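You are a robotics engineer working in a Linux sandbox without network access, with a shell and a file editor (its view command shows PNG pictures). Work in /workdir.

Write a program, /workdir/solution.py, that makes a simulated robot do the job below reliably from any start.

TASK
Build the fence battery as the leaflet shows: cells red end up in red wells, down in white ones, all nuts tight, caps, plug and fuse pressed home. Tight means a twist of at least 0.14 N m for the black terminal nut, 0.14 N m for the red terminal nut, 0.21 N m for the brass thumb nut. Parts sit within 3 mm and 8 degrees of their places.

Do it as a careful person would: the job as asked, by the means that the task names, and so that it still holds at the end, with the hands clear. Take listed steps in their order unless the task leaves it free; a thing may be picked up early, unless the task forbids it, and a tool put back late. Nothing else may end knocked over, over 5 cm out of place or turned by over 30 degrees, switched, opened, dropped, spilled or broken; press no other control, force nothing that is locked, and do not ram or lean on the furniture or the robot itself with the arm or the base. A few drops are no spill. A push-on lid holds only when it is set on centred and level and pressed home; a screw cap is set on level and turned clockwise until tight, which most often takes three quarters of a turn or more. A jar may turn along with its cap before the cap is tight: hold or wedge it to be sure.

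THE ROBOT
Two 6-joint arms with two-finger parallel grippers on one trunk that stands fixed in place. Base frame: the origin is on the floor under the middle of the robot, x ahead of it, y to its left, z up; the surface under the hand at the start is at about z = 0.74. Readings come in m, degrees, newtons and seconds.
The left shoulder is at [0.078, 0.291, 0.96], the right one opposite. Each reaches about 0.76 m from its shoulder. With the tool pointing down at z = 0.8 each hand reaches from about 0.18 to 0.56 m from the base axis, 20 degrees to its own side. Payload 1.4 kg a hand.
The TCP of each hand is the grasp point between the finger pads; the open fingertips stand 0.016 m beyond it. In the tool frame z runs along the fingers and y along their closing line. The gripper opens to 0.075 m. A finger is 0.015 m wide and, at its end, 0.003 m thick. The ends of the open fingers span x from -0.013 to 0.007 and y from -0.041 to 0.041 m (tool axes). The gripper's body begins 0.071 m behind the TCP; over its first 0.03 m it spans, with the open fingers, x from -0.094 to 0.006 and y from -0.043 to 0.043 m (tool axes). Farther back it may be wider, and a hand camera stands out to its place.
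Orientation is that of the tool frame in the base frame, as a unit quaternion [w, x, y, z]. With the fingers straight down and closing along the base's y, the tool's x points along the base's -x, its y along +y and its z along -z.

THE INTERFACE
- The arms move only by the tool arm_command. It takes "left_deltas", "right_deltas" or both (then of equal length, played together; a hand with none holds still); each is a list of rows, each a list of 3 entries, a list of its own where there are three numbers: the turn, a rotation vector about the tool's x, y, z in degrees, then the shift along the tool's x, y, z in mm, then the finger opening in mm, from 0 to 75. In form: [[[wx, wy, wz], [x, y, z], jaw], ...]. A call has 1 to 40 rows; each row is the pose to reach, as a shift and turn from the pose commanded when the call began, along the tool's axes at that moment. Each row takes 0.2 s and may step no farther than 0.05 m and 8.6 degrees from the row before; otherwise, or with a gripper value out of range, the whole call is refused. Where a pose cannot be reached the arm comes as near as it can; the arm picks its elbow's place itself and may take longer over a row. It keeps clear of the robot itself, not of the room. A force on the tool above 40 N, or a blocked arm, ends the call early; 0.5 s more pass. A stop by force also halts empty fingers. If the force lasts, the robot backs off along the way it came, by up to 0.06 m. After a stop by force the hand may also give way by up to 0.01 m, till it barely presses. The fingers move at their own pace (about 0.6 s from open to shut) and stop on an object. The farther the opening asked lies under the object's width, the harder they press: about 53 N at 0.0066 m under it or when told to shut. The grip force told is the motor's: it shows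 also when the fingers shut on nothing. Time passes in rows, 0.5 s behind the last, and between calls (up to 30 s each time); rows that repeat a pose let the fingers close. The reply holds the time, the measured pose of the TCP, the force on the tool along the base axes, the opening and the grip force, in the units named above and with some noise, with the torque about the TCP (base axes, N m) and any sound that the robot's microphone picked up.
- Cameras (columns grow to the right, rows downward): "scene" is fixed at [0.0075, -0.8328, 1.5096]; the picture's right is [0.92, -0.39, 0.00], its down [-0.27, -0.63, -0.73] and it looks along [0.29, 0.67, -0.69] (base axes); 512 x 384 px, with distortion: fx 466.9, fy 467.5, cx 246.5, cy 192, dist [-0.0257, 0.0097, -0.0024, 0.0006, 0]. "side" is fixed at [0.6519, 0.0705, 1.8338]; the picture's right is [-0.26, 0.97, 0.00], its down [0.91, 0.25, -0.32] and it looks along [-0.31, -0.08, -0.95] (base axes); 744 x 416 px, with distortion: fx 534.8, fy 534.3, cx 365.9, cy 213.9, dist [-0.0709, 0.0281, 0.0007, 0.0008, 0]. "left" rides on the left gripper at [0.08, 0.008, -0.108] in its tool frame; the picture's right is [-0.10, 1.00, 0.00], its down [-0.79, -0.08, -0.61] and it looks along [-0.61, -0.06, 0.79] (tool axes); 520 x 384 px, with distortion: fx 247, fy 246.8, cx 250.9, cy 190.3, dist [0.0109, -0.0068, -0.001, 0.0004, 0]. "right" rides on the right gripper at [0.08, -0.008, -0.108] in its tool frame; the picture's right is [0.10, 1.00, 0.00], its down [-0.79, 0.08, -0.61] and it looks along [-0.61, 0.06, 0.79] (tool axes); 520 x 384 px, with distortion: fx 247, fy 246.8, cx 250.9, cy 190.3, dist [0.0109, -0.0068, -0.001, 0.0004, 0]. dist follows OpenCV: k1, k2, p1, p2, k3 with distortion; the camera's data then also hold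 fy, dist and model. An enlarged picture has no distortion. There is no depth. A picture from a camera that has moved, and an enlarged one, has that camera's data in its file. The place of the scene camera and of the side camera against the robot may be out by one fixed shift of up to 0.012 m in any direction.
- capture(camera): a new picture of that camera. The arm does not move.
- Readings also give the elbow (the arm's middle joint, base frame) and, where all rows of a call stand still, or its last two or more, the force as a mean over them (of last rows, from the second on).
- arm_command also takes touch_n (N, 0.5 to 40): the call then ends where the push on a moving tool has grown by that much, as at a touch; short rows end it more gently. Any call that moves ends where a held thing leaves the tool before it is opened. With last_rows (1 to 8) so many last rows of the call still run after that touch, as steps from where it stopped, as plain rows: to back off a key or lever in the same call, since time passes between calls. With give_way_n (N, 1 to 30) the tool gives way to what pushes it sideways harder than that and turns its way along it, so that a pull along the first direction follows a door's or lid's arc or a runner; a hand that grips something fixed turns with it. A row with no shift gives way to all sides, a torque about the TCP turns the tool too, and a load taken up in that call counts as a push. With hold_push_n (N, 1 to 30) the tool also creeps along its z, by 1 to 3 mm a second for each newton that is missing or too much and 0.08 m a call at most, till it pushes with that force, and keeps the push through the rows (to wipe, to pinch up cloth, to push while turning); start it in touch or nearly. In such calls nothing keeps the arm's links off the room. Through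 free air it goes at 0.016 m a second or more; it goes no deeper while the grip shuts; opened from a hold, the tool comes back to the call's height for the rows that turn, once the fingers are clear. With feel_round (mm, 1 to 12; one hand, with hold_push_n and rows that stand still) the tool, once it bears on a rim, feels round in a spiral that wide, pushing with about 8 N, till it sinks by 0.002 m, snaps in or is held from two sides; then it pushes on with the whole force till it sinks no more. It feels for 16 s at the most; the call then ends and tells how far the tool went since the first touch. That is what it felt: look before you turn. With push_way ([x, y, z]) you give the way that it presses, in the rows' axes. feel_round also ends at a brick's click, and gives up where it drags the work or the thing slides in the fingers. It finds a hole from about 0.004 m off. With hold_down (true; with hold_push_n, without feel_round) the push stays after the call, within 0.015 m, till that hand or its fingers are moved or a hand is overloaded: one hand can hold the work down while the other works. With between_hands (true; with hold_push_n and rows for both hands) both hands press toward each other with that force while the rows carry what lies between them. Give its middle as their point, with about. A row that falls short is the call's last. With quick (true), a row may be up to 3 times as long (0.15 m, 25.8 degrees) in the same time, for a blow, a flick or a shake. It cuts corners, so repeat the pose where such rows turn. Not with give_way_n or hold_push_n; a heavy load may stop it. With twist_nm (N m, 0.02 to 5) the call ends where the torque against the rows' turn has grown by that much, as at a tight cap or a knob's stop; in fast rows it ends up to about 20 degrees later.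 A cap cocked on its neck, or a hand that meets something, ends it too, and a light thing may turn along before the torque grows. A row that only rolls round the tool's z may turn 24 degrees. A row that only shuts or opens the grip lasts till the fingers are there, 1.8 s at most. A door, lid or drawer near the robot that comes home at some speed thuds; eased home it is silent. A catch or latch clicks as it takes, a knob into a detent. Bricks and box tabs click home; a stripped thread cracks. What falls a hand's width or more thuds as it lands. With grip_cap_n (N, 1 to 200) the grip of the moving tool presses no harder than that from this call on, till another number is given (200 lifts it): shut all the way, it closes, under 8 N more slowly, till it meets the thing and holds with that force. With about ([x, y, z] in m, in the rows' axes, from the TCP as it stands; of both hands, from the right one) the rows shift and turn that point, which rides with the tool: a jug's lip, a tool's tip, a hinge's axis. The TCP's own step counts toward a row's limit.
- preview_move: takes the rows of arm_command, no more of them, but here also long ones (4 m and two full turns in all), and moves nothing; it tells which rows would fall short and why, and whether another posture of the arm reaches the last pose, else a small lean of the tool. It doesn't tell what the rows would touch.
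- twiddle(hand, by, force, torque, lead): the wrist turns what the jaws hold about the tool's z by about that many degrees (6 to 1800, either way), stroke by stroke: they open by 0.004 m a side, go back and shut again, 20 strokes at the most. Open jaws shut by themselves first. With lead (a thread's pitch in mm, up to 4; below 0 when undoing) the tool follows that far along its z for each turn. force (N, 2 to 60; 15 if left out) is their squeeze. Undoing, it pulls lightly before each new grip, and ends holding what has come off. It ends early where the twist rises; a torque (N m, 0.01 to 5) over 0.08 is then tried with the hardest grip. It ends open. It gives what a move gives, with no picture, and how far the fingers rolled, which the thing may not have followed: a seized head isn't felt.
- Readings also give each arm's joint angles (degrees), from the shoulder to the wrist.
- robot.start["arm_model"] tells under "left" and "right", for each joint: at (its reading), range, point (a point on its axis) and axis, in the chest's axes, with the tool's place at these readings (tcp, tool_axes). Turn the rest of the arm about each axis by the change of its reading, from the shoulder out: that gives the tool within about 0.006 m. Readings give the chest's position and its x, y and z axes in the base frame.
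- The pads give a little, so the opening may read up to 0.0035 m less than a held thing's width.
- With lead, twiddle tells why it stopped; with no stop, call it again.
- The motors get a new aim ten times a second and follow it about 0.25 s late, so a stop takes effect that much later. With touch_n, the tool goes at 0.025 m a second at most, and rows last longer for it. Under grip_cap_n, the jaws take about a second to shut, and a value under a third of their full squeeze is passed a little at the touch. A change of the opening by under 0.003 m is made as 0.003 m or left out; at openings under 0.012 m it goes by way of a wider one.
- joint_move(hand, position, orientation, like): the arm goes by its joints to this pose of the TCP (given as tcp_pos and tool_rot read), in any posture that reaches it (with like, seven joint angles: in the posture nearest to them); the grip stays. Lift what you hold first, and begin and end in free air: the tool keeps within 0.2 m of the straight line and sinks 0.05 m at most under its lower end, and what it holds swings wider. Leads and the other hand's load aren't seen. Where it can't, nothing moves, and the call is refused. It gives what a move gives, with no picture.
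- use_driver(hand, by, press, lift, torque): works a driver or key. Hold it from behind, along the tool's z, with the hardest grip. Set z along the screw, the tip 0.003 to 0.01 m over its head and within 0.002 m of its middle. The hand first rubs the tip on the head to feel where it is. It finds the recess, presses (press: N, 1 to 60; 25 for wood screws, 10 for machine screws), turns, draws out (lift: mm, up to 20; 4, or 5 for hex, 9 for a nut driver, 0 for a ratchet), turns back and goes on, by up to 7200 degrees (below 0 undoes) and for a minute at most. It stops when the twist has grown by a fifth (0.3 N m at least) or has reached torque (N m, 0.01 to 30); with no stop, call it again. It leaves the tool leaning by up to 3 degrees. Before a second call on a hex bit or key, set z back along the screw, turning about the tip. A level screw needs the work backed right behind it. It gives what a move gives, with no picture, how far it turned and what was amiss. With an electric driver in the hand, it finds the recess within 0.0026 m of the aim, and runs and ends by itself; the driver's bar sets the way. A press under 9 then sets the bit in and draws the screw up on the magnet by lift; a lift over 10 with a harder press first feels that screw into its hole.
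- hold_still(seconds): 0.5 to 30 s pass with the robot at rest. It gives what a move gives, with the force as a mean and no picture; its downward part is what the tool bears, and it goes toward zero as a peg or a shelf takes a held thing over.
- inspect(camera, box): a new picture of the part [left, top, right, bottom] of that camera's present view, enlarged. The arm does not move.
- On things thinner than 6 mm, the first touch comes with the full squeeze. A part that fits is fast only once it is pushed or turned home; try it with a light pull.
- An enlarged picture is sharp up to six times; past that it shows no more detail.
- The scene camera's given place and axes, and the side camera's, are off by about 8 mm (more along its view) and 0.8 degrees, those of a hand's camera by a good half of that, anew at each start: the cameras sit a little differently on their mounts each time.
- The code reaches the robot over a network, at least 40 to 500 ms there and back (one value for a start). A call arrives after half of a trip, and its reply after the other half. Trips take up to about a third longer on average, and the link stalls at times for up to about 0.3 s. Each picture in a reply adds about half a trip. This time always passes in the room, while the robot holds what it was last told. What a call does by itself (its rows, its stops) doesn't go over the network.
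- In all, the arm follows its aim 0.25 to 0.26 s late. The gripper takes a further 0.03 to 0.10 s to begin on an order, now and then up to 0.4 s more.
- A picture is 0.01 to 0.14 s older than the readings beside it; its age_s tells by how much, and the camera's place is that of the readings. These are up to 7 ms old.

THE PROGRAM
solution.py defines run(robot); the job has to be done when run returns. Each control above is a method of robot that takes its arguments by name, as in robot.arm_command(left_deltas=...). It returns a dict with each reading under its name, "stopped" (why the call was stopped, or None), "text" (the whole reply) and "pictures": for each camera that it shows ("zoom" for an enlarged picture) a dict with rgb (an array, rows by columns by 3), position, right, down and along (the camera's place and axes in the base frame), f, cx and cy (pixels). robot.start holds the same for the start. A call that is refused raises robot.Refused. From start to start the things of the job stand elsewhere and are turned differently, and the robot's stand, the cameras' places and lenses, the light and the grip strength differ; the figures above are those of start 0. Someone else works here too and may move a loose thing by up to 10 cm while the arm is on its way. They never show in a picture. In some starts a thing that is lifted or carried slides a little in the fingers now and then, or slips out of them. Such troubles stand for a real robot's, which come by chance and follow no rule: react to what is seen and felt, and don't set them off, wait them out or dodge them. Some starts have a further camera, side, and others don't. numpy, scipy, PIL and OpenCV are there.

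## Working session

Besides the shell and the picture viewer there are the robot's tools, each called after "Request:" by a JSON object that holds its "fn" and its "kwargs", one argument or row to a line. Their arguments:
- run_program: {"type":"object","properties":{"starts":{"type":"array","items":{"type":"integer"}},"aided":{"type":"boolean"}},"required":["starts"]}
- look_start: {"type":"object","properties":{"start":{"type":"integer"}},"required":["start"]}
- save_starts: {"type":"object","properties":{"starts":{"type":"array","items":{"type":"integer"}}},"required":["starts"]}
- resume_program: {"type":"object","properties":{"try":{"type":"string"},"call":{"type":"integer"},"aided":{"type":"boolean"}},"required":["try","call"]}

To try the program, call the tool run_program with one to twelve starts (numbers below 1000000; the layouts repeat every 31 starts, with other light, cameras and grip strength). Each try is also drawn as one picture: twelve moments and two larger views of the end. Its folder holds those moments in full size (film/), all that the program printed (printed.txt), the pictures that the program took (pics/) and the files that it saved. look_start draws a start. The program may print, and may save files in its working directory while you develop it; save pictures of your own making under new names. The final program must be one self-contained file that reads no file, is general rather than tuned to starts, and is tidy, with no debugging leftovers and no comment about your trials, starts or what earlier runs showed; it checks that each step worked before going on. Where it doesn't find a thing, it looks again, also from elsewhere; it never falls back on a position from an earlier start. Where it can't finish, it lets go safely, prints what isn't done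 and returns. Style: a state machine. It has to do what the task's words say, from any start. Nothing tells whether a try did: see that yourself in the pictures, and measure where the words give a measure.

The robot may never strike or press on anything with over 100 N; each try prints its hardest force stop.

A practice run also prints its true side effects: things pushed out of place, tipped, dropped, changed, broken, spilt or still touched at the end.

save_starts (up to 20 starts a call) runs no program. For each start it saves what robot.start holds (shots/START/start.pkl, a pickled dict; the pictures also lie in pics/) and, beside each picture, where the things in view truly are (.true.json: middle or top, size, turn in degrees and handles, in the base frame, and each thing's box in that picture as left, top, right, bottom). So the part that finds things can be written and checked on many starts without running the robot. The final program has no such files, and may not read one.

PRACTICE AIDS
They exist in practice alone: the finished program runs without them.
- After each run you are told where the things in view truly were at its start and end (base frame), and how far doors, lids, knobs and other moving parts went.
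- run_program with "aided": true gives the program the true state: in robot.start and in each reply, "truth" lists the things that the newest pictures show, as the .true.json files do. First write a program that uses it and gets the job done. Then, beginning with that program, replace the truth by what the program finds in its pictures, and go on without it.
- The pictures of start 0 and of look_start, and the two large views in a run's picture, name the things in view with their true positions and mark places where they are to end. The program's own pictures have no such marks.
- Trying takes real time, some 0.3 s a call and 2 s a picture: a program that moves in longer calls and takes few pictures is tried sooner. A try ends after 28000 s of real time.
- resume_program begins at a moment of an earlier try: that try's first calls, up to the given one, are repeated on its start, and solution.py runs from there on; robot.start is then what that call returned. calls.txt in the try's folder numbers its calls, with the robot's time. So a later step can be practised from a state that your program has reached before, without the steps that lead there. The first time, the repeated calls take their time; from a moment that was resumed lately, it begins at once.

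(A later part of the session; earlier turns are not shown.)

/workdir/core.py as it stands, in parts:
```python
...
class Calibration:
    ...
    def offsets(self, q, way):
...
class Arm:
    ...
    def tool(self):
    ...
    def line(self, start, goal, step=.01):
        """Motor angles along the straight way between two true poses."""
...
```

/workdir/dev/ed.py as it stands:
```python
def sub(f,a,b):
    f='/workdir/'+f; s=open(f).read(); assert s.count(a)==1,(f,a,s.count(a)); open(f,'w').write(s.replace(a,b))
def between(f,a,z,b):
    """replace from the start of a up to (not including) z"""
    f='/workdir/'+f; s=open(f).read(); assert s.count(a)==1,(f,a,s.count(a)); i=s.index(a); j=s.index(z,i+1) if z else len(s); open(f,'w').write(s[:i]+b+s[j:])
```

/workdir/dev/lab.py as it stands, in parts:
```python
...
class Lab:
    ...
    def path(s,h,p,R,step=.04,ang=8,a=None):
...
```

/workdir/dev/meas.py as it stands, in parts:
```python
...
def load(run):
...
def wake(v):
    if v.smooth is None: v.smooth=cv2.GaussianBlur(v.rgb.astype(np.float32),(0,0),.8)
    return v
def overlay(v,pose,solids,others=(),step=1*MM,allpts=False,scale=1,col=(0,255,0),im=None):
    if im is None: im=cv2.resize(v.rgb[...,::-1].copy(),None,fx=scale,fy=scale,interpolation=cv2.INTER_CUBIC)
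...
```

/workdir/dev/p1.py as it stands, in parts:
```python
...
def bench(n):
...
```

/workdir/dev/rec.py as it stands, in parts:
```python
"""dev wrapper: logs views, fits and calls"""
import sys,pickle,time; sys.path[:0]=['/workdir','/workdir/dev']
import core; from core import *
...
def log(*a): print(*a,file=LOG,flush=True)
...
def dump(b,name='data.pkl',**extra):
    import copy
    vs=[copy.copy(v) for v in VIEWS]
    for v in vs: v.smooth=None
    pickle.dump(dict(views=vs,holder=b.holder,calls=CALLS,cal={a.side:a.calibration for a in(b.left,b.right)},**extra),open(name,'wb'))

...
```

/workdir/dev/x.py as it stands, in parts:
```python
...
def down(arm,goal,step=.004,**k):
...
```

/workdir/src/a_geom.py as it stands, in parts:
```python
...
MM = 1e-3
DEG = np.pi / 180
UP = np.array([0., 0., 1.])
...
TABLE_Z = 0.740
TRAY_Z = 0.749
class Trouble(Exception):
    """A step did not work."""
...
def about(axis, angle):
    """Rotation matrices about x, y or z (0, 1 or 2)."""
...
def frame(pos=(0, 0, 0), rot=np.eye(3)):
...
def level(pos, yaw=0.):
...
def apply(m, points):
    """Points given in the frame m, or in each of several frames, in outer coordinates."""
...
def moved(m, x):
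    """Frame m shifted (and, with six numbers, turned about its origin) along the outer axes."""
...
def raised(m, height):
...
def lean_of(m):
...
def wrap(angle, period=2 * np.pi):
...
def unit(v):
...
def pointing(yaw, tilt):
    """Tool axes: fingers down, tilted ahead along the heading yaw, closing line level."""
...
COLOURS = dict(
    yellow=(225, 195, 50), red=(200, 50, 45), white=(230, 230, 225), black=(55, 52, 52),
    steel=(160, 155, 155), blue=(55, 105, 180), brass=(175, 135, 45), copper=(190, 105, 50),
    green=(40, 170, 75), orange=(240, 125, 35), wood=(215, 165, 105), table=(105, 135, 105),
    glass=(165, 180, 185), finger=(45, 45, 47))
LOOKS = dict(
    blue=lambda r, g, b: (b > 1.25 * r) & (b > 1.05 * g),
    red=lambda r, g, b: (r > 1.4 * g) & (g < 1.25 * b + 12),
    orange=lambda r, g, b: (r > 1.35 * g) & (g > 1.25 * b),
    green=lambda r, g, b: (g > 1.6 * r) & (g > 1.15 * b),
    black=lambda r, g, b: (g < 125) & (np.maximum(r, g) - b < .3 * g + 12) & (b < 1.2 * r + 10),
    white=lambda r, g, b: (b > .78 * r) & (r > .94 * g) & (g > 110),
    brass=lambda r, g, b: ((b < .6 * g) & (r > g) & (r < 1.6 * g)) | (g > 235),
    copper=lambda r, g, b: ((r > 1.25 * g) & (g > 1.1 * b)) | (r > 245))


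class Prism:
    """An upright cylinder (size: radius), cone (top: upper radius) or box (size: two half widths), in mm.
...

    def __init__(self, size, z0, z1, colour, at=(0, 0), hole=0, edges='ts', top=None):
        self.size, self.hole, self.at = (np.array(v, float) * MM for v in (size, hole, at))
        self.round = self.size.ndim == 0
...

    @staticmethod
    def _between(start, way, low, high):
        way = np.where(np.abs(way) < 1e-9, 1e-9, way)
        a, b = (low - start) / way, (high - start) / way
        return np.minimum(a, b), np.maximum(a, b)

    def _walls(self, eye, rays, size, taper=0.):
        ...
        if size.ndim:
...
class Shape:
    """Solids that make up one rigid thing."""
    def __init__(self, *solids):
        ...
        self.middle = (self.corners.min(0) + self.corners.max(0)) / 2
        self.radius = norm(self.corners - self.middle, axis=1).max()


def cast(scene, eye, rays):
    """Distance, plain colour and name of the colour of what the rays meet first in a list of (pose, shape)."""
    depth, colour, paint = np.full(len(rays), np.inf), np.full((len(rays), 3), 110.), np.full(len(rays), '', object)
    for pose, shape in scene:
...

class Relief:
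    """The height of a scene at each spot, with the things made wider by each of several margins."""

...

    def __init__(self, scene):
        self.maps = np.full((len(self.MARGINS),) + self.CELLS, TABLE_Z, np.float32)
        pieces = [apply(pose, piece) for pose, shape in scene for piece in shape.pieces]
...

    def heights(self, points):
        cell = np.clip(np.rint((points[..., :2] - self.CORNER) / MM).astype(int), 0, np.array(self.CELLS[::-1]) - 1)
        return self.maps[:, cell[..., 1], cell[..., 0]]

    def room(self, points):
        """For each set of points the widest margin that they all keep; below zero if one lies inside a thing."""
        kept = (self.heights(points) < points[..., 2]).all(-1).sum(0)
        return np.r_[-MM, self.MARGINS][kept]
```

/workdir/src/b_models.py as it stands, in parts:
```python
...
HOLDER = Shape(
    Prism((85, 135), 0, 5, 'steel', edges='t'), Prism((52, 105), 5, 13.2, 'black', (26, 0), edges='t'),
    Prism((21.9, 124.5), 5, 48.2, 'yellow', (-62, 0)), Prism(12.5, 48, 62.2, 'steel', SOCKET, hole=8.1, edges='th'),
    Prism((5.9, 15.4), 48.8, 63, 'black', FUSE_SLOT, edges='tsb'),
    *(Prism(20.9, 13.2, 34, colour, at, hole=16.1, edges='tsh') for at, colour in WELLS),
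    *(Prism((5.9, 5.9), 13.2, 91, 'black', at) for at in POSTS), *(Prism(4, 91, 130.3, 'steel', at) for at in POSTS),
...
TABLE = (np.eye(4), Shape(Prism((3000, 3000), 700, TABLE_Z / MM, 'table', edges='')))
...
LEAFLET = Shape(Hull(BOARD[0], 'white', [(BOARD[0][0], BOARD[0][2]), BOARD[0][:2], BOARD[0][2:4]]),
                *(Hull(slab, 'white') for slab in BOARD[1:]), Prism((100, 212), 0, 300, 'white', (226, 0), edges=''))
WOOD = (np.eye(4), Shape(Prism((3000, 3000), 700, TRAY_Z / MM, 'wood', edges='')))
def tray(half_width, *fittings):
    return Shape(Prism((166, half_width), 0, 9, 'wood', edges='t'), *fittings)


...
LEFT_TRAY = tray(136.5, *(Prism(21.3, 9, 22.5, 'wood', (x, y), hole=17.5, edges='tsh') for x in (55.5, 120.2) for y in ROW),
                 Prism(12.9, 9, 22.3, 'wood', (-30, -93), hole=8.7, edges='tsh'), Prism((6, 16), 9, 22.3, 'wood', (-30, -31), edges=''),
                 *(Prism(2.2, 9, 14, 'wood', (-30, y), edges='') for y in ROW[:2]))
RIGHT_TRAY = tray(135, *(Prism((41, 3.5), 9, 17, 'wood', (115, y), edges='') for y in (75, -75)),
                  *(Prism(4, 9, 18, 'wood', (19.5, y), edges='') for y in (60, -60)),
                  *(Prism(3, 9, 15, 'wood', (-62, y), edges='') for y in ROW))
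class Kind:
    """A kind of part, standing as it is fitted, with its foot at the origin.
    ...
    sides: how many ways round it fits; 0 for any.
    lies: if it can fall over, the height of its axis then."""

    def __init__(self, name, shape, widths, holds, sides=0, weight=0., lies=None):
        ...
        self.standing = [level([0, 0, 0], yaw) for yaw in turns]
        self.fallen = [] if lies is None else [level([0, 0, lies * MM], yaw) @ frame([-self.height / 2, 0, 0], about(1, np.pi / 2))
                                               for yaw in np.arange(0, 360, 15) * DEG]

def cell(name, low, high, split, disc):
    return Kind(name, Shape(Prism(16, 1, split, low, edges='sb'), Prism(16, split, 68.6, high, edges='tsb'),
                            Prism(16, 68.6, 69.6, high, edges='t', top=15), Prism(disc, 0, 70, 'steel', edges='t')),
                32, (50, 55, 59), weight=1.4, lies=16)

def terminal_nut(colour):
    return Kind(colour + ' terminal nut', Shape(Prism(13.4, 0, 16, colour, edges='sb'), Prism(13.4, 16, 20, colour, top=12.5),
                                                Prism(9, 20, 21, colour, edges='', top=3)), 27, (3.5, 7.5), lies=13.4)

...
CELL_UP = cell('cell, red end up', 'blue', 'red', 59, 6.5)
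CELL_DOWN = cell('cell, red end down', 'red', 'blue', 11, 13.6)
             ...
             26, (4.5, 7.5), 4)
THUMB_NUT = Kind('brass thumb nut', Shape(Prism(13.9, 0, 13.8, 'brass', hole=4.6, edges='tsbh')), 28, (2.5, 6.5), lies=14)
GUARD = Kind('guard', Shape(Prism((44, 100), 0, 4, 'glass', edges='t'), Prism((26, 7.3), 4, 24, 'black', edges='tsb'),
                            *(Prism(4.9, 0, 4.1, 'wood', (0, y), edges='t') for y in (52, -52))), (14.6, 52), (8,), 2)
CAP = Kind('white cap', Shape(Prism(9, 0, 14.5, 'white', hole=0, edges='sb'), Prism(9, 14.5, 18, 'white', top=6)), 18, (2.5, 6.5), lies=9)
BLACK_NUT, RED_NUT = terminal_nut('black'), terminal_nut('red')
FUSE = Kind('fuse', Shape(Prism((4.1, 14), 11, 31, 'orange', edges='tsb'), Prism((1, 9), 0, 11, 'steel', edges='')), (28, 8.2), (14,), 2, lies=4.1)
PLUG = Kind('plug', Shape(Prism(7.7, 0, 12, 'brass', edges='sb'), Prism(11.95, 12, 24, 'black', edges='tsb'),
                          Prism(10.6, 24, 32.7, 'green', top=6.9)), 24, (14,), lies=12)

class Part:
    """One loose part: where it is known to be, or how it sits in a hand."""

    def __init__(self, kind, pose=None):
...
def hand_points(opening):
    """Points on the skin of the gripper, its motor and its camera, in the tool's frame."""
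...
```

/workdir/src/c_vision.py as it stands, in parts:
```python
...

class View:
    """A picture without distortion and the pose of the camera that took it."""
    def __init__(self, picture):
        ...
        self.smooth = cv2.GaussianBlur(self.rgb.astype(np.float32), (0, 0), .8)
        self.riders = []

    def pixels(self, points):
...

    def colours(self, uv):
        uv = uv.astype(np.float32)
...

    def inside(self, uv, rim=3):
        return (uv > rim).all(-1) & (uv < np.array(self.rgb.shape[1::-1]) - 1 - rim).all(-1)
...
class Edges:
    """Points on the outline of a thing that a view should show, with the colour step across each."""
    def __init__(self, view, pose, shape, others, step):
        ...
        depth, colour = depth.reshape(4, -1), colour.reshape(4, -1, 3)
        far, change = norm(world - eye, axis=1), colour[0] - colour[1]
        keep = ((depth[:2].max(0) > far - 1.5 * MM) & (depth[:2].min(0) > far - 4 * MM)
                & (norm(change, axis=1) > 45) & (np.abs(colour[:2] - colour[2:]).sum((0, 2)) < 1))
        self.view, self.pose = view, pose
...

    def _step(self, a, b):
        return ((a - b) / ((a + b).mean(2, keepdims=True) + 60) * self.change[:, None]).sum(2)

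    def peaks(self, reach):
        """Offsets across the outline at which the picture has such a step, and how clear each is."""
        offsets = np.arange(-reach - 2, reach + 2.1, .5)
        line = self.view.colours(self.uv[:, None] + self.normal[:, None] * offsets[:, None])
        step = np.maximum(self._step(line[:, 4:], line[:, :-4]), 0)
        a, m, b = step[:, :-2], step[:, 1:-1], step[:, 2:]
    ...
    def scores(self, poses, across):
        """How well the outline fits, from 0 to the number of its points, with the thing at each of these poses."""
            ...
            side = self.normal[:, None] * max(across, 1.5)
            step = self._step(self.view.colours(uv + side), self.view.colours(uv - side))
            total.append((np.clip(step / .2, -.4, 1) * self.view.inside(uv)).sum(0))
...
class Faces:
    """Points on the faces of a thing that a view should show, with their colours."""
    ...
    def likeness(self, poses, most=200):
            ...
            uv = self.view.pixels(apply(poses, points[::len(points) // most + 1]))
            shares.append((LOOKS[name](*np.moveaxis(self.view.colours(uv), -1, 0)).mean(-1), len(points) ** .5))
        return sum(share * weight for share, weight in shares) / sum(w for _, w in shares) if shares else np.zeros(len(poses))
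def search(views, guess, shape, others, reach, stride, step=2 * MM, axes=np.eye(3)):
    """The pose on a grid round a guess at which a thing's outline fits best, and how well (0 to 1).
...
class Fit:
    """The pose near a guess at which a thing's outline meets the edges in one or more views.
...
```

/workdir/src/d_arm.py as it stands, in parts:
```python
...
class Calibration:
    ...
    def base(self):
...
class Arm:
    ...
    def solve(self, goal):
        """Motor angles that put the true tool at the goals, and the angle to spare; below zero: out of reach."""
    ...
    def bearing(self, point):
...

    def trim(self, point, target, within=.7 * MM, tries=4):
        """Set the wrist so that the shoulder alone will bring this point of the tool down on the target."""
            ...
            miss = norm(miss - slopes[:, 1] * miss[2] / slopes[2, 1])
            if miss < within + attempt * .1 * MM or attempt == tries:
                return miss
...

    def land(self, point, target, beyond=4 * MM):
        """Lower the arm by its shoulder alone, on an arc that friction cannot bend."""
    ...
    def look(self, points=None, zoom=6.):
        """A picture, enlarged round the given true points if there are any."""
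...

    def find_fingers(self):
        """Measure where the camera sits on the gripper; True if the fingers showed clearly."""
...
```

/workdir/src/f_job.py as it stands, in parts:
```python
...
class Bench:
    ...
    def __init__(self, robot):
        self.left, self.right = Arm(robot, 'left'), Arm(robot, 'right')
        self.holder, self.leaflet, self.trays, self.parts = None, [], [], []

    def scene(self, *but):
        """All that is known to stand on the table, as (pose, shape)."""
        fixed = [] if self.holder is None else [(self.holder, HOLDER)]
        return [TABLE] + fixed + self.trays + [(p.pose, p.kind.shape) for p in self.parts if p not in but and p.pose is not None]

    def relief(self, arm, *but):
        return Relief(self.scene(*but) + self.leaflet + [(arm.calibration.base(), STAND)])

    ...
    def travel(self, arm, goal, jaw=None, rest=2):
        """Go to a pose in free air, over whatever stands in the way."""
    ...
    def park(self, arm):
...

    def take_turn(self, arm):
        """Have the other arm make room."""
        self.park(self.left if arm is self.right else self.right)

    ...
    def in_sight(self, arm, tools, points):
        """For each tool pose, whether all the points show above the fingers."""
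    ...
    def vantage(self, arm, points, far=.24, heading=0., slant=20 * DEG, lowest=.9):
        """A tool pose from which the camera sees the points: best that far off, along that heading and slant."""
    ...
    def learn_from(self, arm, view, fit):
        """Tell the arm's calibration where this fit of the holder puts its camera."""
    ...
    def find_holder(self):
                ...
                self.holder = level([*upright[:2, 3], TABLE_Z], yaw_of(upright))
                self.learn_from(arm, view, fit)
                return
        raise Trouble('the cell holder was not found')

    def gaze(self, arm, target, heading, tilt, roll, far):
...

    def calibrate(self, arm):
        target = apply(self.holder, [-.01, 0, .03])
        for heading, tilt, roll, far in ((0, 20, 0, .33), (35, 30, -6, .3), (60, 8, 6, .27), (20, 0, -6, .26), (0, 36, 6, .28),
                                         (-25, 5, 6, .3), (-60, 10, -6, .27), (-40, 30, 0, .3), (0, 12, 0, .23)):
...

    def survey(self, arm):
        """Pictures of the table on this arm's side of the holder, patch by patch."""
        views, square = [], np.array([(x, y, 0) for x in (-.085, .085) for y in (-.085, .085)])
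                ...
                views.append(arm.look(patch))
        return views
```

View /workdir/v/a.png

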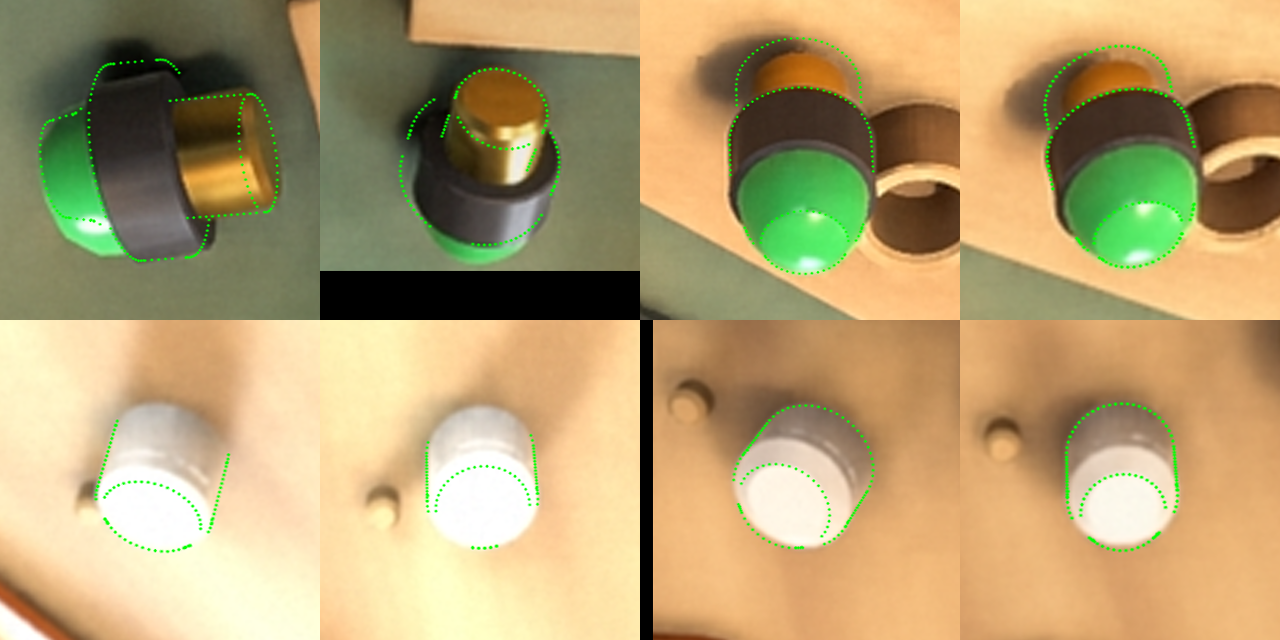

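```bash
cd /workdir && python3 - <<'E'
import sys; sys.path[:0]=['/workdir/dev']
from ed import *
sub('src/c_vision.py',"class View:",'''CHROMA = 3


def tones(rgb):
    """Colours on a scale on which hue counts for more than light and shade do."""
    logs = np.log(rgb + 35)
    return (CHROMA * logs - (CHROMA - 1) * logs.mean(-1, keepdims=True)) / 2


class View:''')
sub('src/c_vision.py',"        self.riders = []\n","        self.tones, self.riders = tones(self.smooth), []\n")
between('src/c_vision.py',"    def colours(self, uv):","    def inside",'''    @staticmethod
    def sample(image, uv):
        uv = uv.astype(np.float32)
        return cv2.remap(image, uv[..., 0], uv[..., 1], cv2.INTER_LINEAR, borderMode=cv2.BORDER_REPLICATE)

''')
sub('src/c_vision.py',"colour[0] - colour[1]\n","tones(colour[0]) - tones(colour[1])\n")
sub('src/c_vision.py',"norm(change, axis=1) > 45","norm(change, axis=1) > .15")
between('src/c_vision.py',"    def _step(","    def peaks",'''    def _along(self, uv):
        """The picture's colour at these pixels, measured along each point's expected step."""
        return np.einsum('pkc,pc->pk', self.view.sample(self.view.tones, uv), self.change)

''')
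sub('src/c_vision.py',"""        line = self.view.colours(self.uv[:, None] + self.normal[:, None] * offsets[:, None])
        step = np.maximum(self._step(line[:, 4:], line[:, :-4]), 0)""","""        line = self._along(self.uv[:, None] + self.normal[:, None] * offsets[:, None])
        step = np.maximum(line[:, 4:] - line[:, :-4], 0)""")
sub('src/c_vision.py',"self._step(self.view.colours(uv + side), self.view.colours(uv - side))","self._along(uv + side) - self._along(uv - side)")
sub('src/c_vision.py',"self.view.colours(uv), -1, 0","self.view.sample(self.view.smooth, uv), -1, 0")
sub('src/a_geom.py',"< .3 * g + 12)","< .45 * g + 14)")
sub('src/a_geom.py',"(r < 1.6 * g))","(r < 2.1 * g))")
sub('src/a_geom.py',"brass=(175, 135, 45)","brass=(190, 135, 35)")
sub('src/a_geom.py',"white=(230, 230, 225)","white=(215, 210, 205)")
sub('src/a_geom.py',"wood=(215, 165, 105), table=(105, 135, 105)","wood=(235, 180, 120), table=(115, 135, 100)")
sub('dev/meas.py',"(0,0),.8)\n","(0,0),.8)\n    v.tones=tones(v.smooth)\n")
sub('dev/rec.py',"v.smooth=None","v.smooth=v.tones=None")
between('src/b_models.py',"PLUG = ","\n\nclass Part","""PLUG = Kind('plug', Shape(Prism(7.6, .5, 12.3, 'brass', edges='sb'), Prism(12, 12.3, 24, 'black', edges='tsb'),
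                          Prism(10.9, 24, 29, 'green', edges='sb', top=9.6), Prism(9.6, 29, 33, 'green', top=6.8)), 24, (14,), lies=12)
""")
sub('src/b_models.py',"Prism(9, 0, 14.5, 'white', hole=0, edges='sb'), Prism(9, 14.5, 18, 'white', top=6)","Prism(9, 0, 14.5, 'white', edges='tsb'), Prism(9, 14.5, 18, 'white', top=7)")
E
python3 build.py; cp /tmp/t.py /tmp/plug.py
cat > /tmp/t.py <<'E'
import sys,time; sys.path[:0]=['/workdir/dev']
from meas import *
import core
P={'013_start0':[(PLUG,-182,126,1),(CAP,-71,-383,0),(THUMB_NUT,-74,-275,0),(FUSE,-69,256,0)],'013_start13':[(PLUG,-23,202,0),(CAP,-2,-321,0),(THUMB_NUT,-52,-288,0),(FUSE,0,262,0)],'013_start21':[(PLUG,-113,133,1),(CAP,-85,-303,0),(THUMB_NUT,-92,-258,0)]}
D={r:load(r) for r in P}; D7=load('017_start3')
for c in(1,2,3,4):
    core.CHROMA=c; out=[]
    for run,d in D.items():
        V=[wake(v) for v in d['views']]; H=d['holder']
        for k,x,y,ly in P[run]:
            p=apply(H,[x*MM,y*MM,0 if ly else .009]); bg=TABLE if ly else WOOD; sc=[]
            for v in [v for v in V[15:27]+V[-12:] if v.inside(v.pixels(p),30)][:2]:
                g=max((search([v],moved(r,p),k.shape,[bg],[.008,.008,.002,0],1.5*MM) for r in(k.fallen if ly else k.standing)),key=lambda x:x[1])
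                f=Fit([v],g[0],k.shape,[bg],[.003]*3+[.15 if ly else .005]*2+[.05 if k.sides else 1e-5],(9,6,4,3),1.5*MM); sc.append('%d/%d'%(100*g[1],100*f.score))
            out.append(k.name[-4:]+' '+','.join(sc))
        F=[Fit([v],H,HOLDER,[],[.01]*3+[.03]*3,(14,8,5,3)) for v in V[7:15:2]]; out.append('H %.2f'%np.mean([f.score for f in F]))
    print(c,' | '.join(out))
    for n in(27,29,30,34,36):
        v=wake(D7['views'][n]); g=v.pose@v.riders[1][0] if len(v.riders)>1 else v.drawn[0][0]; v.riders=v.riders[:1]; k=CELL_UP if n<32 else CELL_DOWN
        g2,s=search([v],g,k.shape,v.others,[.012,.002,.012,0],1*MM,2*MM,v.tool[:3,:3]); f=Fit([v],g2,k.shape,v.others,[.0015]*3+[.02,.02,1e-5],(10,6,4,3),1.2*MM)
        print('    ',n,'%.2f %.2f'%(s,f.score),(inv(v.tool)@f.pose)[:3,3]*1000,(inv(v.tool)@f.pose)[:3,2],end='')
    print()
E
python3 /tmp/t.py; python3 /tmp/plug.py
```

```text
1 plug 51/58,65/61 |  cap 18/20,23/25 |  nut 60/43,89/68 | fuse 58/59,76/69 | H 0.69 | plug 74/68,67/67 |  cap 36/21,27/34 |  nut 20/48,28/29 | fuse 54/54,57/57 | H 0.71 | plug 38/35,42/61 |  cap 28/23,29/29 |  nut 85/67,71/67 | H 0.72
     27 0.75 0.54 [37.78  1.56 56.26] [-0.68 -0.02 -0.73]     29 0.75 0.49 [38.09  1.64 55.88] [-0.67 -0.03 -0.74]     30 0.75 0.54 [38.12  1.4  55.91] [-0.68 -0.02 -0.74]     34 0.79 0.74 [38.91  0.25 58.63] [-0.59 -0.01 -0.81]     36 0.89 0.73 [39.06  0.41 58.11] [-0.58 -0.01 -0.81]
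2 plug 65/62,68/61 |  cap 41/40,66/61 |  nut 57/42,98/70 | fuse 66/62,85/77 | H 0.66 | plug 82/69,79/69 |  cap 57/43,71/61 |  nut 25/52,25/27 | fuse 56/47,77/68 | H 0.71 | plug 46/47,57/58 |  cap 60/61,60/63 |  nut 95/68,93/73 | H 0.73
     27 0.81 0.60 [37.87  1.54 56.21] [-0.68 -0.03 -0.73]     29 0.83 0.59 [38.1   1.67 56.07] [-0.68 -0.03 -0.74]     30 0.85 0.58 [38.11  1.41 56.05] [-0.67 -0.02 -0.74]     34 0.86 0.77 [38.97  0.28 58.41] [-0.59 -0.01 -0.81]     36 0.99 0.74 [39.07  0.41 57.93] [-0.58 -0.01 -0.81]
3 plug 64/63,76/62 |  cap 57/45,78/65 |  nut 43/39,95/70 | fuse 56/48,77/63 | H 0.62 | plug 86/69,83/68 |  cap 70/49,80/65 |  nut 32/49,23/20 | fuse 61/47,77/62 | H 0.68 | plug 54/47,61/59 |  cap 78/67,78/70 |  nut 96/70,100/75 | H 0.71
     27 0.91 0.61 [37.85  1.54 56.29] [-0.68 -0.03 -0.73]     29 0.89 0.60 [38.11  1.72 56.14] [-0.68 -0.03 -0.74]     30 0.87 0.62 [37.96  1.41 56.38] [-0.67 -0.02 -0.74]     34 0.91 0.73 [39.41  0.33 57.65] [-0.6  -0.01 -0.8 ]     36 1.00 0.74 [39.06  0.41 57.83] [-0.58 -0.01 -0.81]
4 plug 65/62,83/66 |  cap 64/47,78/65 |  nut 52/37,87/61 | fuse 57/49,74/62 | H 0.55 | plug 87/64,88/65 |  cap 72/50,81/65 |  nut 33/43,23/22 | fuse 68/55,80/50 | H 0.59 | plug 58/48,62/59 |  cap 84/68,83/71 |  nut 96/69,99/76 | H 0.63
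     27 0.94 0.60 [37.84  1.53 56.36] [-0.68 -0.02 -0.73]     29 0.89 0.65 [37.93  1.78 56.5 ] [-0.67 -0.03 -0.74]     30 0.85 0.62 [37.94  1.54 56.51] [-0.67 -0.02 -0.74]     34 0.92 0.73 [39.4   0.37 57.36] [-0.6  -0.01 -0.8 ]     36 0.98 0.74 [39.05  0.4  57.75] [-0.58 -0.01 -0.81]
score 0.71 rp=7.71(0.07) z1=12.79(0.21) rc=11.76(0.09) z2=23.16(0.17) rd=11.11(0.35) z3=29.94(0.34) r3=9.25(0.17) z4=32.85(0.26) r4=7.24(0.20) pos [219.96  62.82 750.52] lean 93.4
score 0.74 rp=7.59(0.13) z1=12.38(0.63) rc=11.63(0.12) z2=23.99(0.99) rd=10.87(0.90) z3=28.73(0.81) r3=9.25(0.38) z4=32.82(0.60) r4=6.96(0.08) pos [317.3   14.44 747.35] lean 0.1
score 0.74 r=9.28(0.08) z1=16.22(0.70) z2=16.25(0.70) r2=9.31(0.09) pos [ 337.87 -461.32  747.18] lean 0.3
score 0.73 r=9.15(0.09) z1=14.52(0.38) z2=19.15(0.34) r2=6.91(0.10) pos [ 396.39 -436.57  749.37] lean 0.4
```

```bash
cd /workdir && git init -q 2>/dev/null; python3 - <<'E'
import sys,os; sys.path[:0]=['/workdir/dev']
from ed import *
sub('src/c_vision.py',"CHROMA = 3","CHROMA = 2.5")
sub('src/b_models.py',"Prism(7.6, .5, 12.3, 'brass', edges='sb'), Prism(12, 12.3, 24,","Prism(7.65, .5, 12.5, 'brass', edges='sb'), Prism(11.75, 12.5, 23.6,")
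sub('src/b_models.py',"Prism(10.9, 24, 29, 'green', edges='sb', top=9.6), Prism(9.6, 29, 33, 'green', top=6.8)), 24, (14,), lies=12)","Prism(11, 23.6, 29, 'green', edges='sb', top=9.5), Prism(9.5, 29, 33, 'green', top=7)),\n            23.5, (15.5,), lies=(18, 11.75))")
sub('src/b_models.py',"weight=1.4, lies=16)","weight=1.4, lies=(45, 16))")
sub('src/b_models.py',"lies=13.4)","lies=(9, 13.4))")
sub('src/b_models.py',"28, (2.5, 6.5), lies=14)","28, (3, 6.5), lies=(7, 14))")
sub('src/b_models.py',"18, (2.5, 6.5), lies=9)","18, (5.5,), lies=(9, 9))")
sub('src/b_models.py',"(14,), 2, lies=4.1)","(17,), 2, lies=(22, 4.1))")
sub('src/b_models.py',"lies: if it can fall over, the height of its axis then.","lies: if it can fall over, how far from its foot it is then gripped, and the height of its axis.")
between('src/b_models.py',"        self.fallen = ","\n\ndef cell","""        self.waist, self.fallen = None, []
        if lies:
            self.waist, axis = np.array(lies) * MM
            self.fallen = [level([0, 0, axis], yaw) @ frame([-self.height / 2, 0, 0], about(1, np.pi / 2))
                           for yaw in np.arange(0, 360, 15) * DEG]
""")
sub('src/b_models.py',"0, 9, 'wood', edges='t'), *fittings","0, 9, 'wood', edges='tb'), *fittings")
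between('src/a_geom.py',"        self.maps = np.full","    def room","""        self.maps = np.zeros((len(self.MARGINS),) + self.CELLS, np.int16)
        pieces = [apply(pose, piece) for pose, shape in scene for piece in shape.pieces]
        for piece in sorted((p for p in pieces if p[:, 2].max() > TABLE_Z + MM), key=lambda p: p[:, 2].max()):
            outline = cv2.convexHull(np.int32((piece[:, :2] - self.CORNER) / MM * 16))
            top = round((piece[:, 2].max() - TABLE_Z) / MM)
            for heights, margin in zip(self.maps, self.MARGINS):
                cv2.fillConvexPoly(heights, outline, top, shift=4)
                if margin:
                    cv2.polylines(heights, [outline], True, top, int(2 * margin / MM), shift=4)

""")
sub('src/a_geom.py',"""        kept = (self.heights(points) < points[..., 2]).all(-1).sum(0)
""","""        cell = np.clip(np.rint((points[..., :2] - self.CORNER) / MM).astype(int), 0, np.array(self.CELLS[::-1]) - 1)
        kept = (self.maps[:, cell[..., 1], cell[..., 0]] < (points[..., 2] - TABLE_Z) / MM).all(-1).sum(0)
""")
sub('src/a_geom.py',"class Relief:",'''def heights(scene, points):
    """The height of a scene at the spots of these points."""
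    eye = points.mean(0) + 30 * UP
    rays = unit(points - eye)
    return eye[2] + cast(scene, eye, rays)[0] * rays[:, 2]


def circle(radius, count):
    angles = np.arange(count) * 2 * np.pi / count
    return radius * np.c_[np.cos(angles), np.sin(angles), 0 * angles]


class Relief:''')
sub('src/a_geom.py',"""(g > 1.1 * b)) | (r > 245))
""","""(g > 1.1 * b)) | (r > 245),
    table=lambda r, g, b: (g > .93 * r) & (g > 1.05 * b))
""")
sub('src/a_geom.py',"""        self.radius = norm(self.corners - self.middle, axis=1).max()
""","""        self.radius = norm(self.corners - self.middle, axis=1).max()

    def around(self, pose, margin):
        \"\"\"Points round the thing at this pose, with a margin to all sides.\"\"\"
        return (apply(pose, self.corners)[:, None] + circle(margin, 4)).reshape(-1, 3)
""")
sub('src/d_arm.py',"beyond=4 * MM","beyond=7 * MM")
sub('src/d_arm.py',"within=.7 * MM, tries=4","within=.8 * MM, tries=2")
sub('src/d_arm.py',"attempt * .1 * MM","attempt * .3 * MM")
sub('src/d_arm.py',"""    def find_fingers(self):""","""    def gripping(self, width):
        return abs(self.opening - (width - 1.2)) < 2.2

    def find_fingers(self):""")
os.rename('src/f_job.py','src/g_bench.py'); os.remove('src/g_plan.py'); os.remove('src/f_parts.py')
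sub('src/g_bench.py',"fixed + self.trays +","fixed + self.leaflet + self.trays +")
sub('src/g_bench.py',"self.scene(*but) + self.leaflet + [","self.scene(*but) + [")
sub('src/g_bench.py',"""    def calibrate(self, arm):
        target = apply(self.holder, [-.01, 0, .03])""","""    def calibrate(self, arm):
        \"\"\"Learn the arm's errors from views of the holder; returns these views.\"\"\"
        target, views = apply(self.holder, [-.01, 0, .03]), []""")
sub('src/g_bench.py',"""                self.learn_from(arm, view, fit)
        if len(""","""                self.learn_from(arm, view, fit)
                view.pose = self.holder @ inv(fit.pose) @ view.pose
                views.append(view)
        if len(""")
between('src/g_bench.py',"\n    def survey(self",None,'''        return views

    def find_leaflet(self, views):
        """Where the leaflet stands behind the holder; if it does not show, the room there is kept free."""
        pose, score = search(views, self.holder @ frame([.24, 0, 0]), LEAFLET, self.scene(), [.1, .08, 0, 16 * DEG], 6 * MM, 8 * MM)
        self.leaflet = [(pose if score > .3 else self.holder @ frame([.17, 0, 0]), LEAFLET)]

    def find_tray(self, arm):
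        """Find the tray on this arm's side of the holder; returns close views of it and of the table round it."""
        shape, guess, views = LEFT_TRAY if arm is self.left else RIGHT_TRAY, self.holder @ frame([.03, arm.sign * .3, 0]), []
        for heading in np.array([0, 45, -45]) * DEG:
            if self.go_to_see(arm, apply(guess, circle(.16, 4)), .38, heading, lowest=.98):
                views.append(arm.look())
                pose, score = search(views, guess, shape, self.scene(), [.11, .07, 0, 14 * DEG], 6 * MM, 10 * MM)
                if score > .35:
                    tiles = self.survey(arm, self.patches(pose))
                    pose = search(tiles, pose, shape, self.scene(), [.012, .012, 0, 2 * DEG], 2 * MM, 10 * MM)[0]
                    fit = Fit(tiles, pose, shape, self.scene(), [.004, .004, 1e-5, 1e-5, 1e-5, .02], (12, 8, 5), 5 * MM)
                    self.trays.append((fit.pose, shape))
                    return tiles
        raise Trouble(f'the {arm.side} tray was not found')

    def go_to_see(self, arm, points, *how, **more):
        pose = self.vantage(arm, points, *how, **more)
        if pose is not None:
            self.travel(arm, pose)
        return pose is not None

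    @staticmethod
    def patches(tray):
        """Spots that cover a tray and the table round it."""
        return apply(tray, [(x, y * (-1) ** i, .015) for i, x in enumerate((.16, .04, -.08, -.2)) for y in (-.14, 0, .14)])

    def survey(self, arm, spots, heading=0.):
        """Pictures of the patches of table round these spots."""
        views = []
        for spot in spots:
            patch = spot + circle(.11, 8)
            eye = (arm.tool() @ arm.mount)[:3, 3]
            if not views or not self.in_sight(arm, arm.tool(), patch) or unit(eye - spot)[2] < .78:
                self.go_to_see(arm, patch, .33, heading, lowest=.93)
            views.append(arm.look(patch))
        return views

    # -- parts

    def locate(self, views, kinds):
        """Find in these views the parts of these kinds whose places are not known."""
        for kind in kinds:
            missing = [p for p in self.parts if p.kind is kind and p.pose is None and p.in_hand is None]
            sightings = []
            for rests in (kind.standing, kind.fallen) if missing else ():
                sightings += [Sighting(view, kind, pose, self.scene()) for view in views
                              for pose in candidates(view, kind, rests, self.trays, len(missing) + 1) if self.may_lie(view, kind, pose)]
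                best = [s for s in agreed(sightings) if not any(k is kind and norm(s.middle - at) < .012 for k, at in self.mirages)]
                if len(best) >= len(missing) and best[len(missing) - 1].score > .55:
                    break
            for part, seen in zip(missing, best if missing else ()):
                part.pose = seen.pose if seen.score > .25 else None

    def may_lie(self, view, kind, pose):
        """Whether this is a free place on a tray or on the table."""
        middle = apply(pose, kind.shape.middle)
        ring = view.pixels(middle * [1, 1, 0] + TABLE_Z * UP + circle(kind.shape.radius + .012, 24))
        green = LOOKS['table'](*view.sample(view.smooth, ring[None])[0].T).mean()
        taken = any(norm(apply(p.pose, p.kind.shape.middle) - middle) < .016 for p in self.parts if p.pose is not None)
        return not taken and heights(self.scene(*self.parts), middle[None])[0] < TRAY_Z + .015 and (on_tray(self.trays, middle) or green > .25)

    def look_for(self, part, near):
        """Search for a lost part: round the place where it was last, then everywhere, from changing sides."""
        first = self.left if apply(inv(self.holder), near)[1] > 0 else self.right
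        close = near * [1, 1, 0] + TRAY_Z * UP + np.vstack([[0, 0, 0], circle(.11, 6)])
        middle = apply(self.holder, [(x, y, .01) for x, y in ((-.14, -.07), (-.14, .07), (.15, .07), (.15, -.07))])
        rounds = [(first, close, 0)]
        for heading in np.array([0, 60, -60]) * DEG:
            for arm in first, self.other(first):
                tray = next(pose for pose, shape in self.trays if (shape is LEFT_TRAY) == (arm is self.left))
                rounds.append((arm, np.vstack([self.patches(tray), middle]), heading))
        for arm, spots, heading in rounds:
            self.take_turn(arm)
            self.locate(self.survey(arm, spots, heading), [part.kind])
            if part.pose is not None:
                return
        raise Trouble(f'a {part.kind.name} was not found')

    def free_spots(self, part):
        """Places on the trays at which a part can be set down."""
        grid = [(x, y, .009) for x in np.arange(-.135, .14, .03) for y in np.arange(-.105, .11, .03)]
        spots = np.vstack([apply(pose, grid) for pose, _ in self.trays])
        reach = max(.022, part.kind.shape.radius * .7)
        ground = spots[:, None] + 2 * MM * UP + np.vstack([circle(reach * k, 16) for k in (.1, .55, 1)])
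        return spots[Relief(self.scene(part)).room(ground) >= .008]
''')
sub('src/g_bench.py',"self.parts = None, [], [], []\n","self.parts, self.mirages = None, [], [], [], []\n")
sub('src/g_bench.py',"""    def take_turn(self, arm):
        \"\"\"Have the other arm make room.\"\"\"
        self.park(self.left if arm is self.right else self.right)""","""    def other(self, arm):
        return self.left if arm is self.right else self.right

    def take_turn(self, arm):
        \"\"\"Have the other arm make room.\"\"\"
        self.park(self.other(arm))""")
E
cat >> src/e_find.py <<'E'


class Sighting:
    """A part of some kind as one view shows it near a guess."""

    def __init__(self, view, kind, guess, others, reach=5 * MM):
        shape, upright = kind.shape, lean_of(guess) < 45 * DEG
        uneven = np.ptp(heights(others, apply(guess, kind.skin))) > 2 * MM
        turns = .14 if kind.sides or not upright else 0
        guess = search([view], guess, shape, others, [reach, reach, 4 * MM, turns], 1.1 * MM + reach / 20)[0]
        lean, spin = .1 if not upright else .05 if uneven else .006, .06 if kind.sides else 1e-5
        fit = Fit([view], guess, shape, others, [.002] * 3 + [lean, lean, spin], (9, 6, 4, 3), 1.5 * MM)
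        faces = Faces(view, fit.pose, shape, others)
        self.pose, self.middle = fit.pose, apply(fit.pose, shape.middle)
        self.score = fit.score * faces.likeness(fit.pose[None])[0] * min(1, faces.shown / .5)


def agreed(sightings):
    """The best sighting of each place, the best first, with a higher score where other views agree."""
    groups = []
    for seen in sorted(sightings, key=lambda s: -s.score):
        group = next((g for g in groups if norm(g[0].middle - seen.middle) < .016), None)
        groups.append([seen]) if group is None else group.append(seen)
    best = [copy(g[0]) for g in groups]
    for seen, group in zip(best, groups):
        seen.score += .2 * sum(s.score for s in group[1:3])
    return sorted(best, key=lambda s: -s.score)


def on_tray(trays, points):
    return np.any([(np.abs(apply(inv(pose), points)[..., :2]) < shape.solids[0].size).all(-1) for pose, shape in trays], 0)


def candidates(view, kind, rests, trays, most):
    """The poses at which the view looks most like a part of this kind, resting in one of the given ways."""
    size, middle = np.array(view.rgb.shape[1::-1]), kind.height / 2
    stride = max(3, 2.5 * MM * view.f / norm(view.ground(size / 2, TRAY_Z)[0] - view.pose[:3, 3]))
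    grid = np.stack(np.meshgrid(*(np.arange(stride, n, stride) for n in size)), -1).reshape(-1, 2)
    found = []
    for backdrop, z in ((WOOD, TRAY_Z), (TABLE, TABLE_Z)):
        spots, centre = (view.ground(uv, z + middle) - middle * UP for uv in (grid, size / 2))
        spots = spots[on_tray(trays, spots) == (backdrop is WOOD)]
        for rest in rests if len(spots) else ():
            poses, sample = moved(rest, spots), moved(rest, centre[0])
            likeness = Faces(view, sample, kind.shape, []).likeness(poses, 5)
            like = np.flatnonzero(likeness > .45)
            edges = Edges(view, sample, kind.shape, [backdrop], kind.shape.radius / 7) if len(like) else ()
            if len(edges):
                score = edges.scores(poses[like], .7 * stride) / len(edges) * likeness[like]
                found += [(score[k], poses[like[k]]) for k in np.argsort(-score)[:60] if score[k] > .2]
    chosen = []
    for _, pose in sorted(found, key=lambda f: -f[0]):
        if len(chosen) < most and all(norm(apply(pose, kind.shape.middle) - apply(p, kind.shape.middle)) > .02 for p in chosen):
            chosen.append(pose)
    return chosen
E
sed -i '1i from copy import copy\n' src/a_geom.py
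cat > src/h_plan.py <<'E'

# ---------------------------------------------------------------- choosing grips

HEADINGS = np.arange(36) * 10 * DEG
TILTS = np.arange(0, 46, 5) * DEG


def grip_pose(heading, tilt, height):
    """The tool's pose in the frame of a part when the pads meet its axis at that height."""
    rot = pointing(heading, tilt)
    return frame(np.multiply.outer(height, UP) - rot @ [2 * MM, 0, .012], rot)


def grips_for(kind, pose):
    """The ways to hold a part that rests at this pose, the width held and what speaks against each.

    The grips in one row differ only by a turn about the part's axis."""
    if lean_of(pose) > 45 * DEG:
        tilt, side = (g.reshape(-1, 1) for g in np.meshgrid(np.arange(-40, 46, 5) * DEG, [1, -1]))
        grips = grip_pose((1 - side) * np.pi / 2, tilt + side * np.pi / 2, kind.waist + 0 * tilt)
        return grips, np.ravel(kind.widths)[0] + 0 * tilt, .5 * np.abs(tilt)
    hold, tilt, heading = (g.reshape(-1, len(HEADINGS)) for g in np.meshgrid(kind.holds, TILTS, HEADINGS, indexing='ij'))
    grips = grip_pose(heading, tilt, hold + .004 * np.cos(tilt) + .008 * np.sin(tilt))
    quarter = np.arange(len(HEADINGS)) % 18
    widths = kind.widths if np.isscalar(kind.widths) else np.select([quarter == 0, quarter == 9], kind.widths, 0)
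    return grips, widths + 0 * tilt, 70 * np.abs(hold - kind.holds[0]) + .9 * np.abs(tilt - 10 * DEG) ** 1.5


def pose_costs(arm, relief, tools, widths, gaps, lift):
    """What speaks against each tool pose (infinite: impossible), and the opening that suits it best."""
    spare = np.minimum(arm.solve(tools)[1], arm.solve(raised(tools, lift))[1])
    cost, jaw, widths = np.full(spare.shape, np.inf), np.zeros(spare.shape), widths + np.zeros(spare.shape)
    penalty = [[-MM, 0, 1.5 * MM, 3 * MM, 5 * MM, 8 * MM, 12 * MM], [1e3, 7, 3, 1.3, .5, .15, 0]]
    for width in np.unique(widths[(widths > 0) & (spare > 0)]):
        able = (spare > 0) & (widths == width)
        shut = relief.room(apply(tools[able], hand_points(width)))
        options = np.array([np.interp(np.minimum(shut, relief.room(apply(tools[able], hand_points(min(75, width + 2 * g))))), *penalty)
                            + np.interp(g, [3, 5, 7, 10], [2, .7, .25, 0]) for g in gaps])
        cost[able] = np.where(options.min(0) < 100, options.min(0), np.inf) + 1.5 * np.maximum(0, 1 - spare[able] / (20 * DEG)) ** 2
        jaw[able] = np.minimum(75, width + 2 * np.array(gaps)[options.argmin(0)])
    aside = wrap(np.arctan2(-tools[..., 0, 1], tools[..., 1, 1]) - arm.bearing(tools[..., :3, 3]))
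    return cost + .15 * aside ** 2, jaw


class Pickup:
    """The best ways for an arm to pick up a part that rests at a pose."""

    def __init__(self, arm, relief, kind, pose):
        grips, widths, extra = grips_for(kind, pose)
        cost, jaw = pose_costs(arm, relief, pose @ grips, widths, (5, 7, 10), .025)
        cost += extra
        if not kind.sides:
            cost[cost > cost.min(1, keepdims=True)] = np.inf
        best = np.unravel_index(np.argsort(cost, None)[:min(150, np.isfinite(cost).sum())], cost.shape)
        self.arm, self.relief, self.kind = arm, relief, kind
        self.grips, self.widths, self.costs, self.jaws = grips[best], widths[best], cost[best], jaw[best]


class Move:
    """The best way to bring a part from a pickup to one of several poses, each with its extra cost.

    With turning, the poses are those of a nut all round its stud, and the hand needs room to turn it from there."""

    def __init__(self, pickup, targets, lift, extra=0., turning=False):
        self.arm, self.cost = pickup.arm, np.inf
        if not len(pickup.grips):
            return
        gaps = (7, 10) if turning else (3, 5, 7)
        cost, jaw = pose_costs(self.arm, pickup.relief, targets @ pickup.grips[:, None], pickup.widths[:, None], gaps, lift)
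        sweep = np.zeros(cost.shape)
        if turning:
            worst = np.maximum.accumulate([np.roll(cost, k, 1) for k in range(14)])[3:]
            angles = HEADINGS[3:14]
            options = worst + (5 / angles)[:, None, None] - 2.2
            cost, sweep, jaw = options.min(0), angles[options.argmin(0)], np.full(jaw.shape, pickup.widths[0] + 2 * gaps[0])
        total = cost + extra + pickup.costs[:, None]
        i, k = np.unravel_index(total.argmin(), total.shape)
        self.cost, self.target, self.release_to, self.sweep = total[i, k], targets[k], jaw[i, k], sweep[i, k]
        self.grip, self.width, self.open_to = pickup.grips[i], pickup.widths[i], pickup.jaws[i]


def ways_round(kind, pose):
    """The poses in which a part takes the same place."""
    return pose @ level([0, 0, 0], np.arange(kind.sides) * 2 * np.pi / kind.sides if kind.sides else HEADINGS)


def cheapest(moves):
    return min(moves, key=lambda move: move.cost)


def plan_fitting(bench, part, step):
    """The next move that brings a part to its seat: straight there, or to a free spot for the other arm."""
    kind, seat = part.kind, bench.holder @ step.seat
    reliefs = {arm: bench.relief(arm, part) for arm in (bench.left, bench.right)}
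    pickups = [Pickup(arm, relief, kind, part.pose) for arm, relief in reliefs.items()]

    def to_seat(pickup):
        move = Move(pickup, ways_round(kind, seat), step.mouth + .02, turning=step.twist > 0)
        move.final = True
        return move

    moves = [to_seat(pickup) for pickup in pickups]
    fallen = lean_of(part.pose) > 45 * DEG
    if fallen and kind is not FUSE:
        moves = []
    if moves and cheapest(moves).cost < 3.5:
        return cheapest(moves)
    spots = bench.free_spots(part)
    bases = np.array([apply(arm.calibration.base(), arm.chain.points[0]) for arm in reliefs])
    reaches = norm(spots[:, None, :2] - bases[:, :2], axis=2)
    for pickup, own in zip(pickups, reaches.T):
        if not len(pickup.grips):
            continue
        order = np.abs(own - .36) + .3 * norm(spots - part.pose[:3, 3], axis=1) if fallen else reaches.max(1)
        for spot in spread_out(spots[np.argsort(order)], 3):
            if fallen:
                move = Move(pickup, *righted(kind, spot, pickup.arm))
            else:
                move = Move(pickup, level(spot, HEADINGS[::3] if kind.sides else HEADINGS), .02, 1.5)
                if np.isfinite(move.cost):
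                    other = bench.other(pickup.arm)
                    move.cost += to_seat(Pickup(other, reliefs[other], kind, move.target)).cost
            move.final = False
            moves.append(move)
    if not moves or cheapest(moves).cost == np.inf:
        raise Trouble(f'no arm can take the {kind.name} where it lies')
    return cheapest(moves)


def righted(kind, spot, arm):
    """Where a fallen part may go: on its foot, if need be leaning a little, or else to lie more handily."""
    most = np.arctan2(kind.shape.solids[0].size.min(), kind.height / 2) * .55
    poses, extra = [], []
    for lean in np.array([-1, -.5, 0, .5, 1]) * min(most, 20 * DEG) if kind is not FUSE else ():
        poses += list(level(spot + UP * kind.shape.solids[0].size.max() * abs(np.sin(lean)), HEADINGS[::2]) @ frame(rot=about(1, lean)))
        extra += [1.5 * abs(lean) / most] * len(HEADINGS[::2])
    for side in (90, -90):
        poses.append(level(spot, arm.bearing(spot) + side * DEG) @ kind.fallen[0])
        extra.append(9.)
    return np.array(poses), .02, np.array(extra)


def spread_out(spots, count):
    chosen = []
    for spot in spots:
        if len(chosen) < count and all(norm(spot - other) > .04 for other in chosen):
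            chosen.append(spot)
    return chosen
E
cat build.py
```

```text
import glob
open('/workdir/core.py','w').write(''.join(open(f).read() for f in sorted(glob.glob('/workdir/src/*.py'))).rstrip()+'\n')
```

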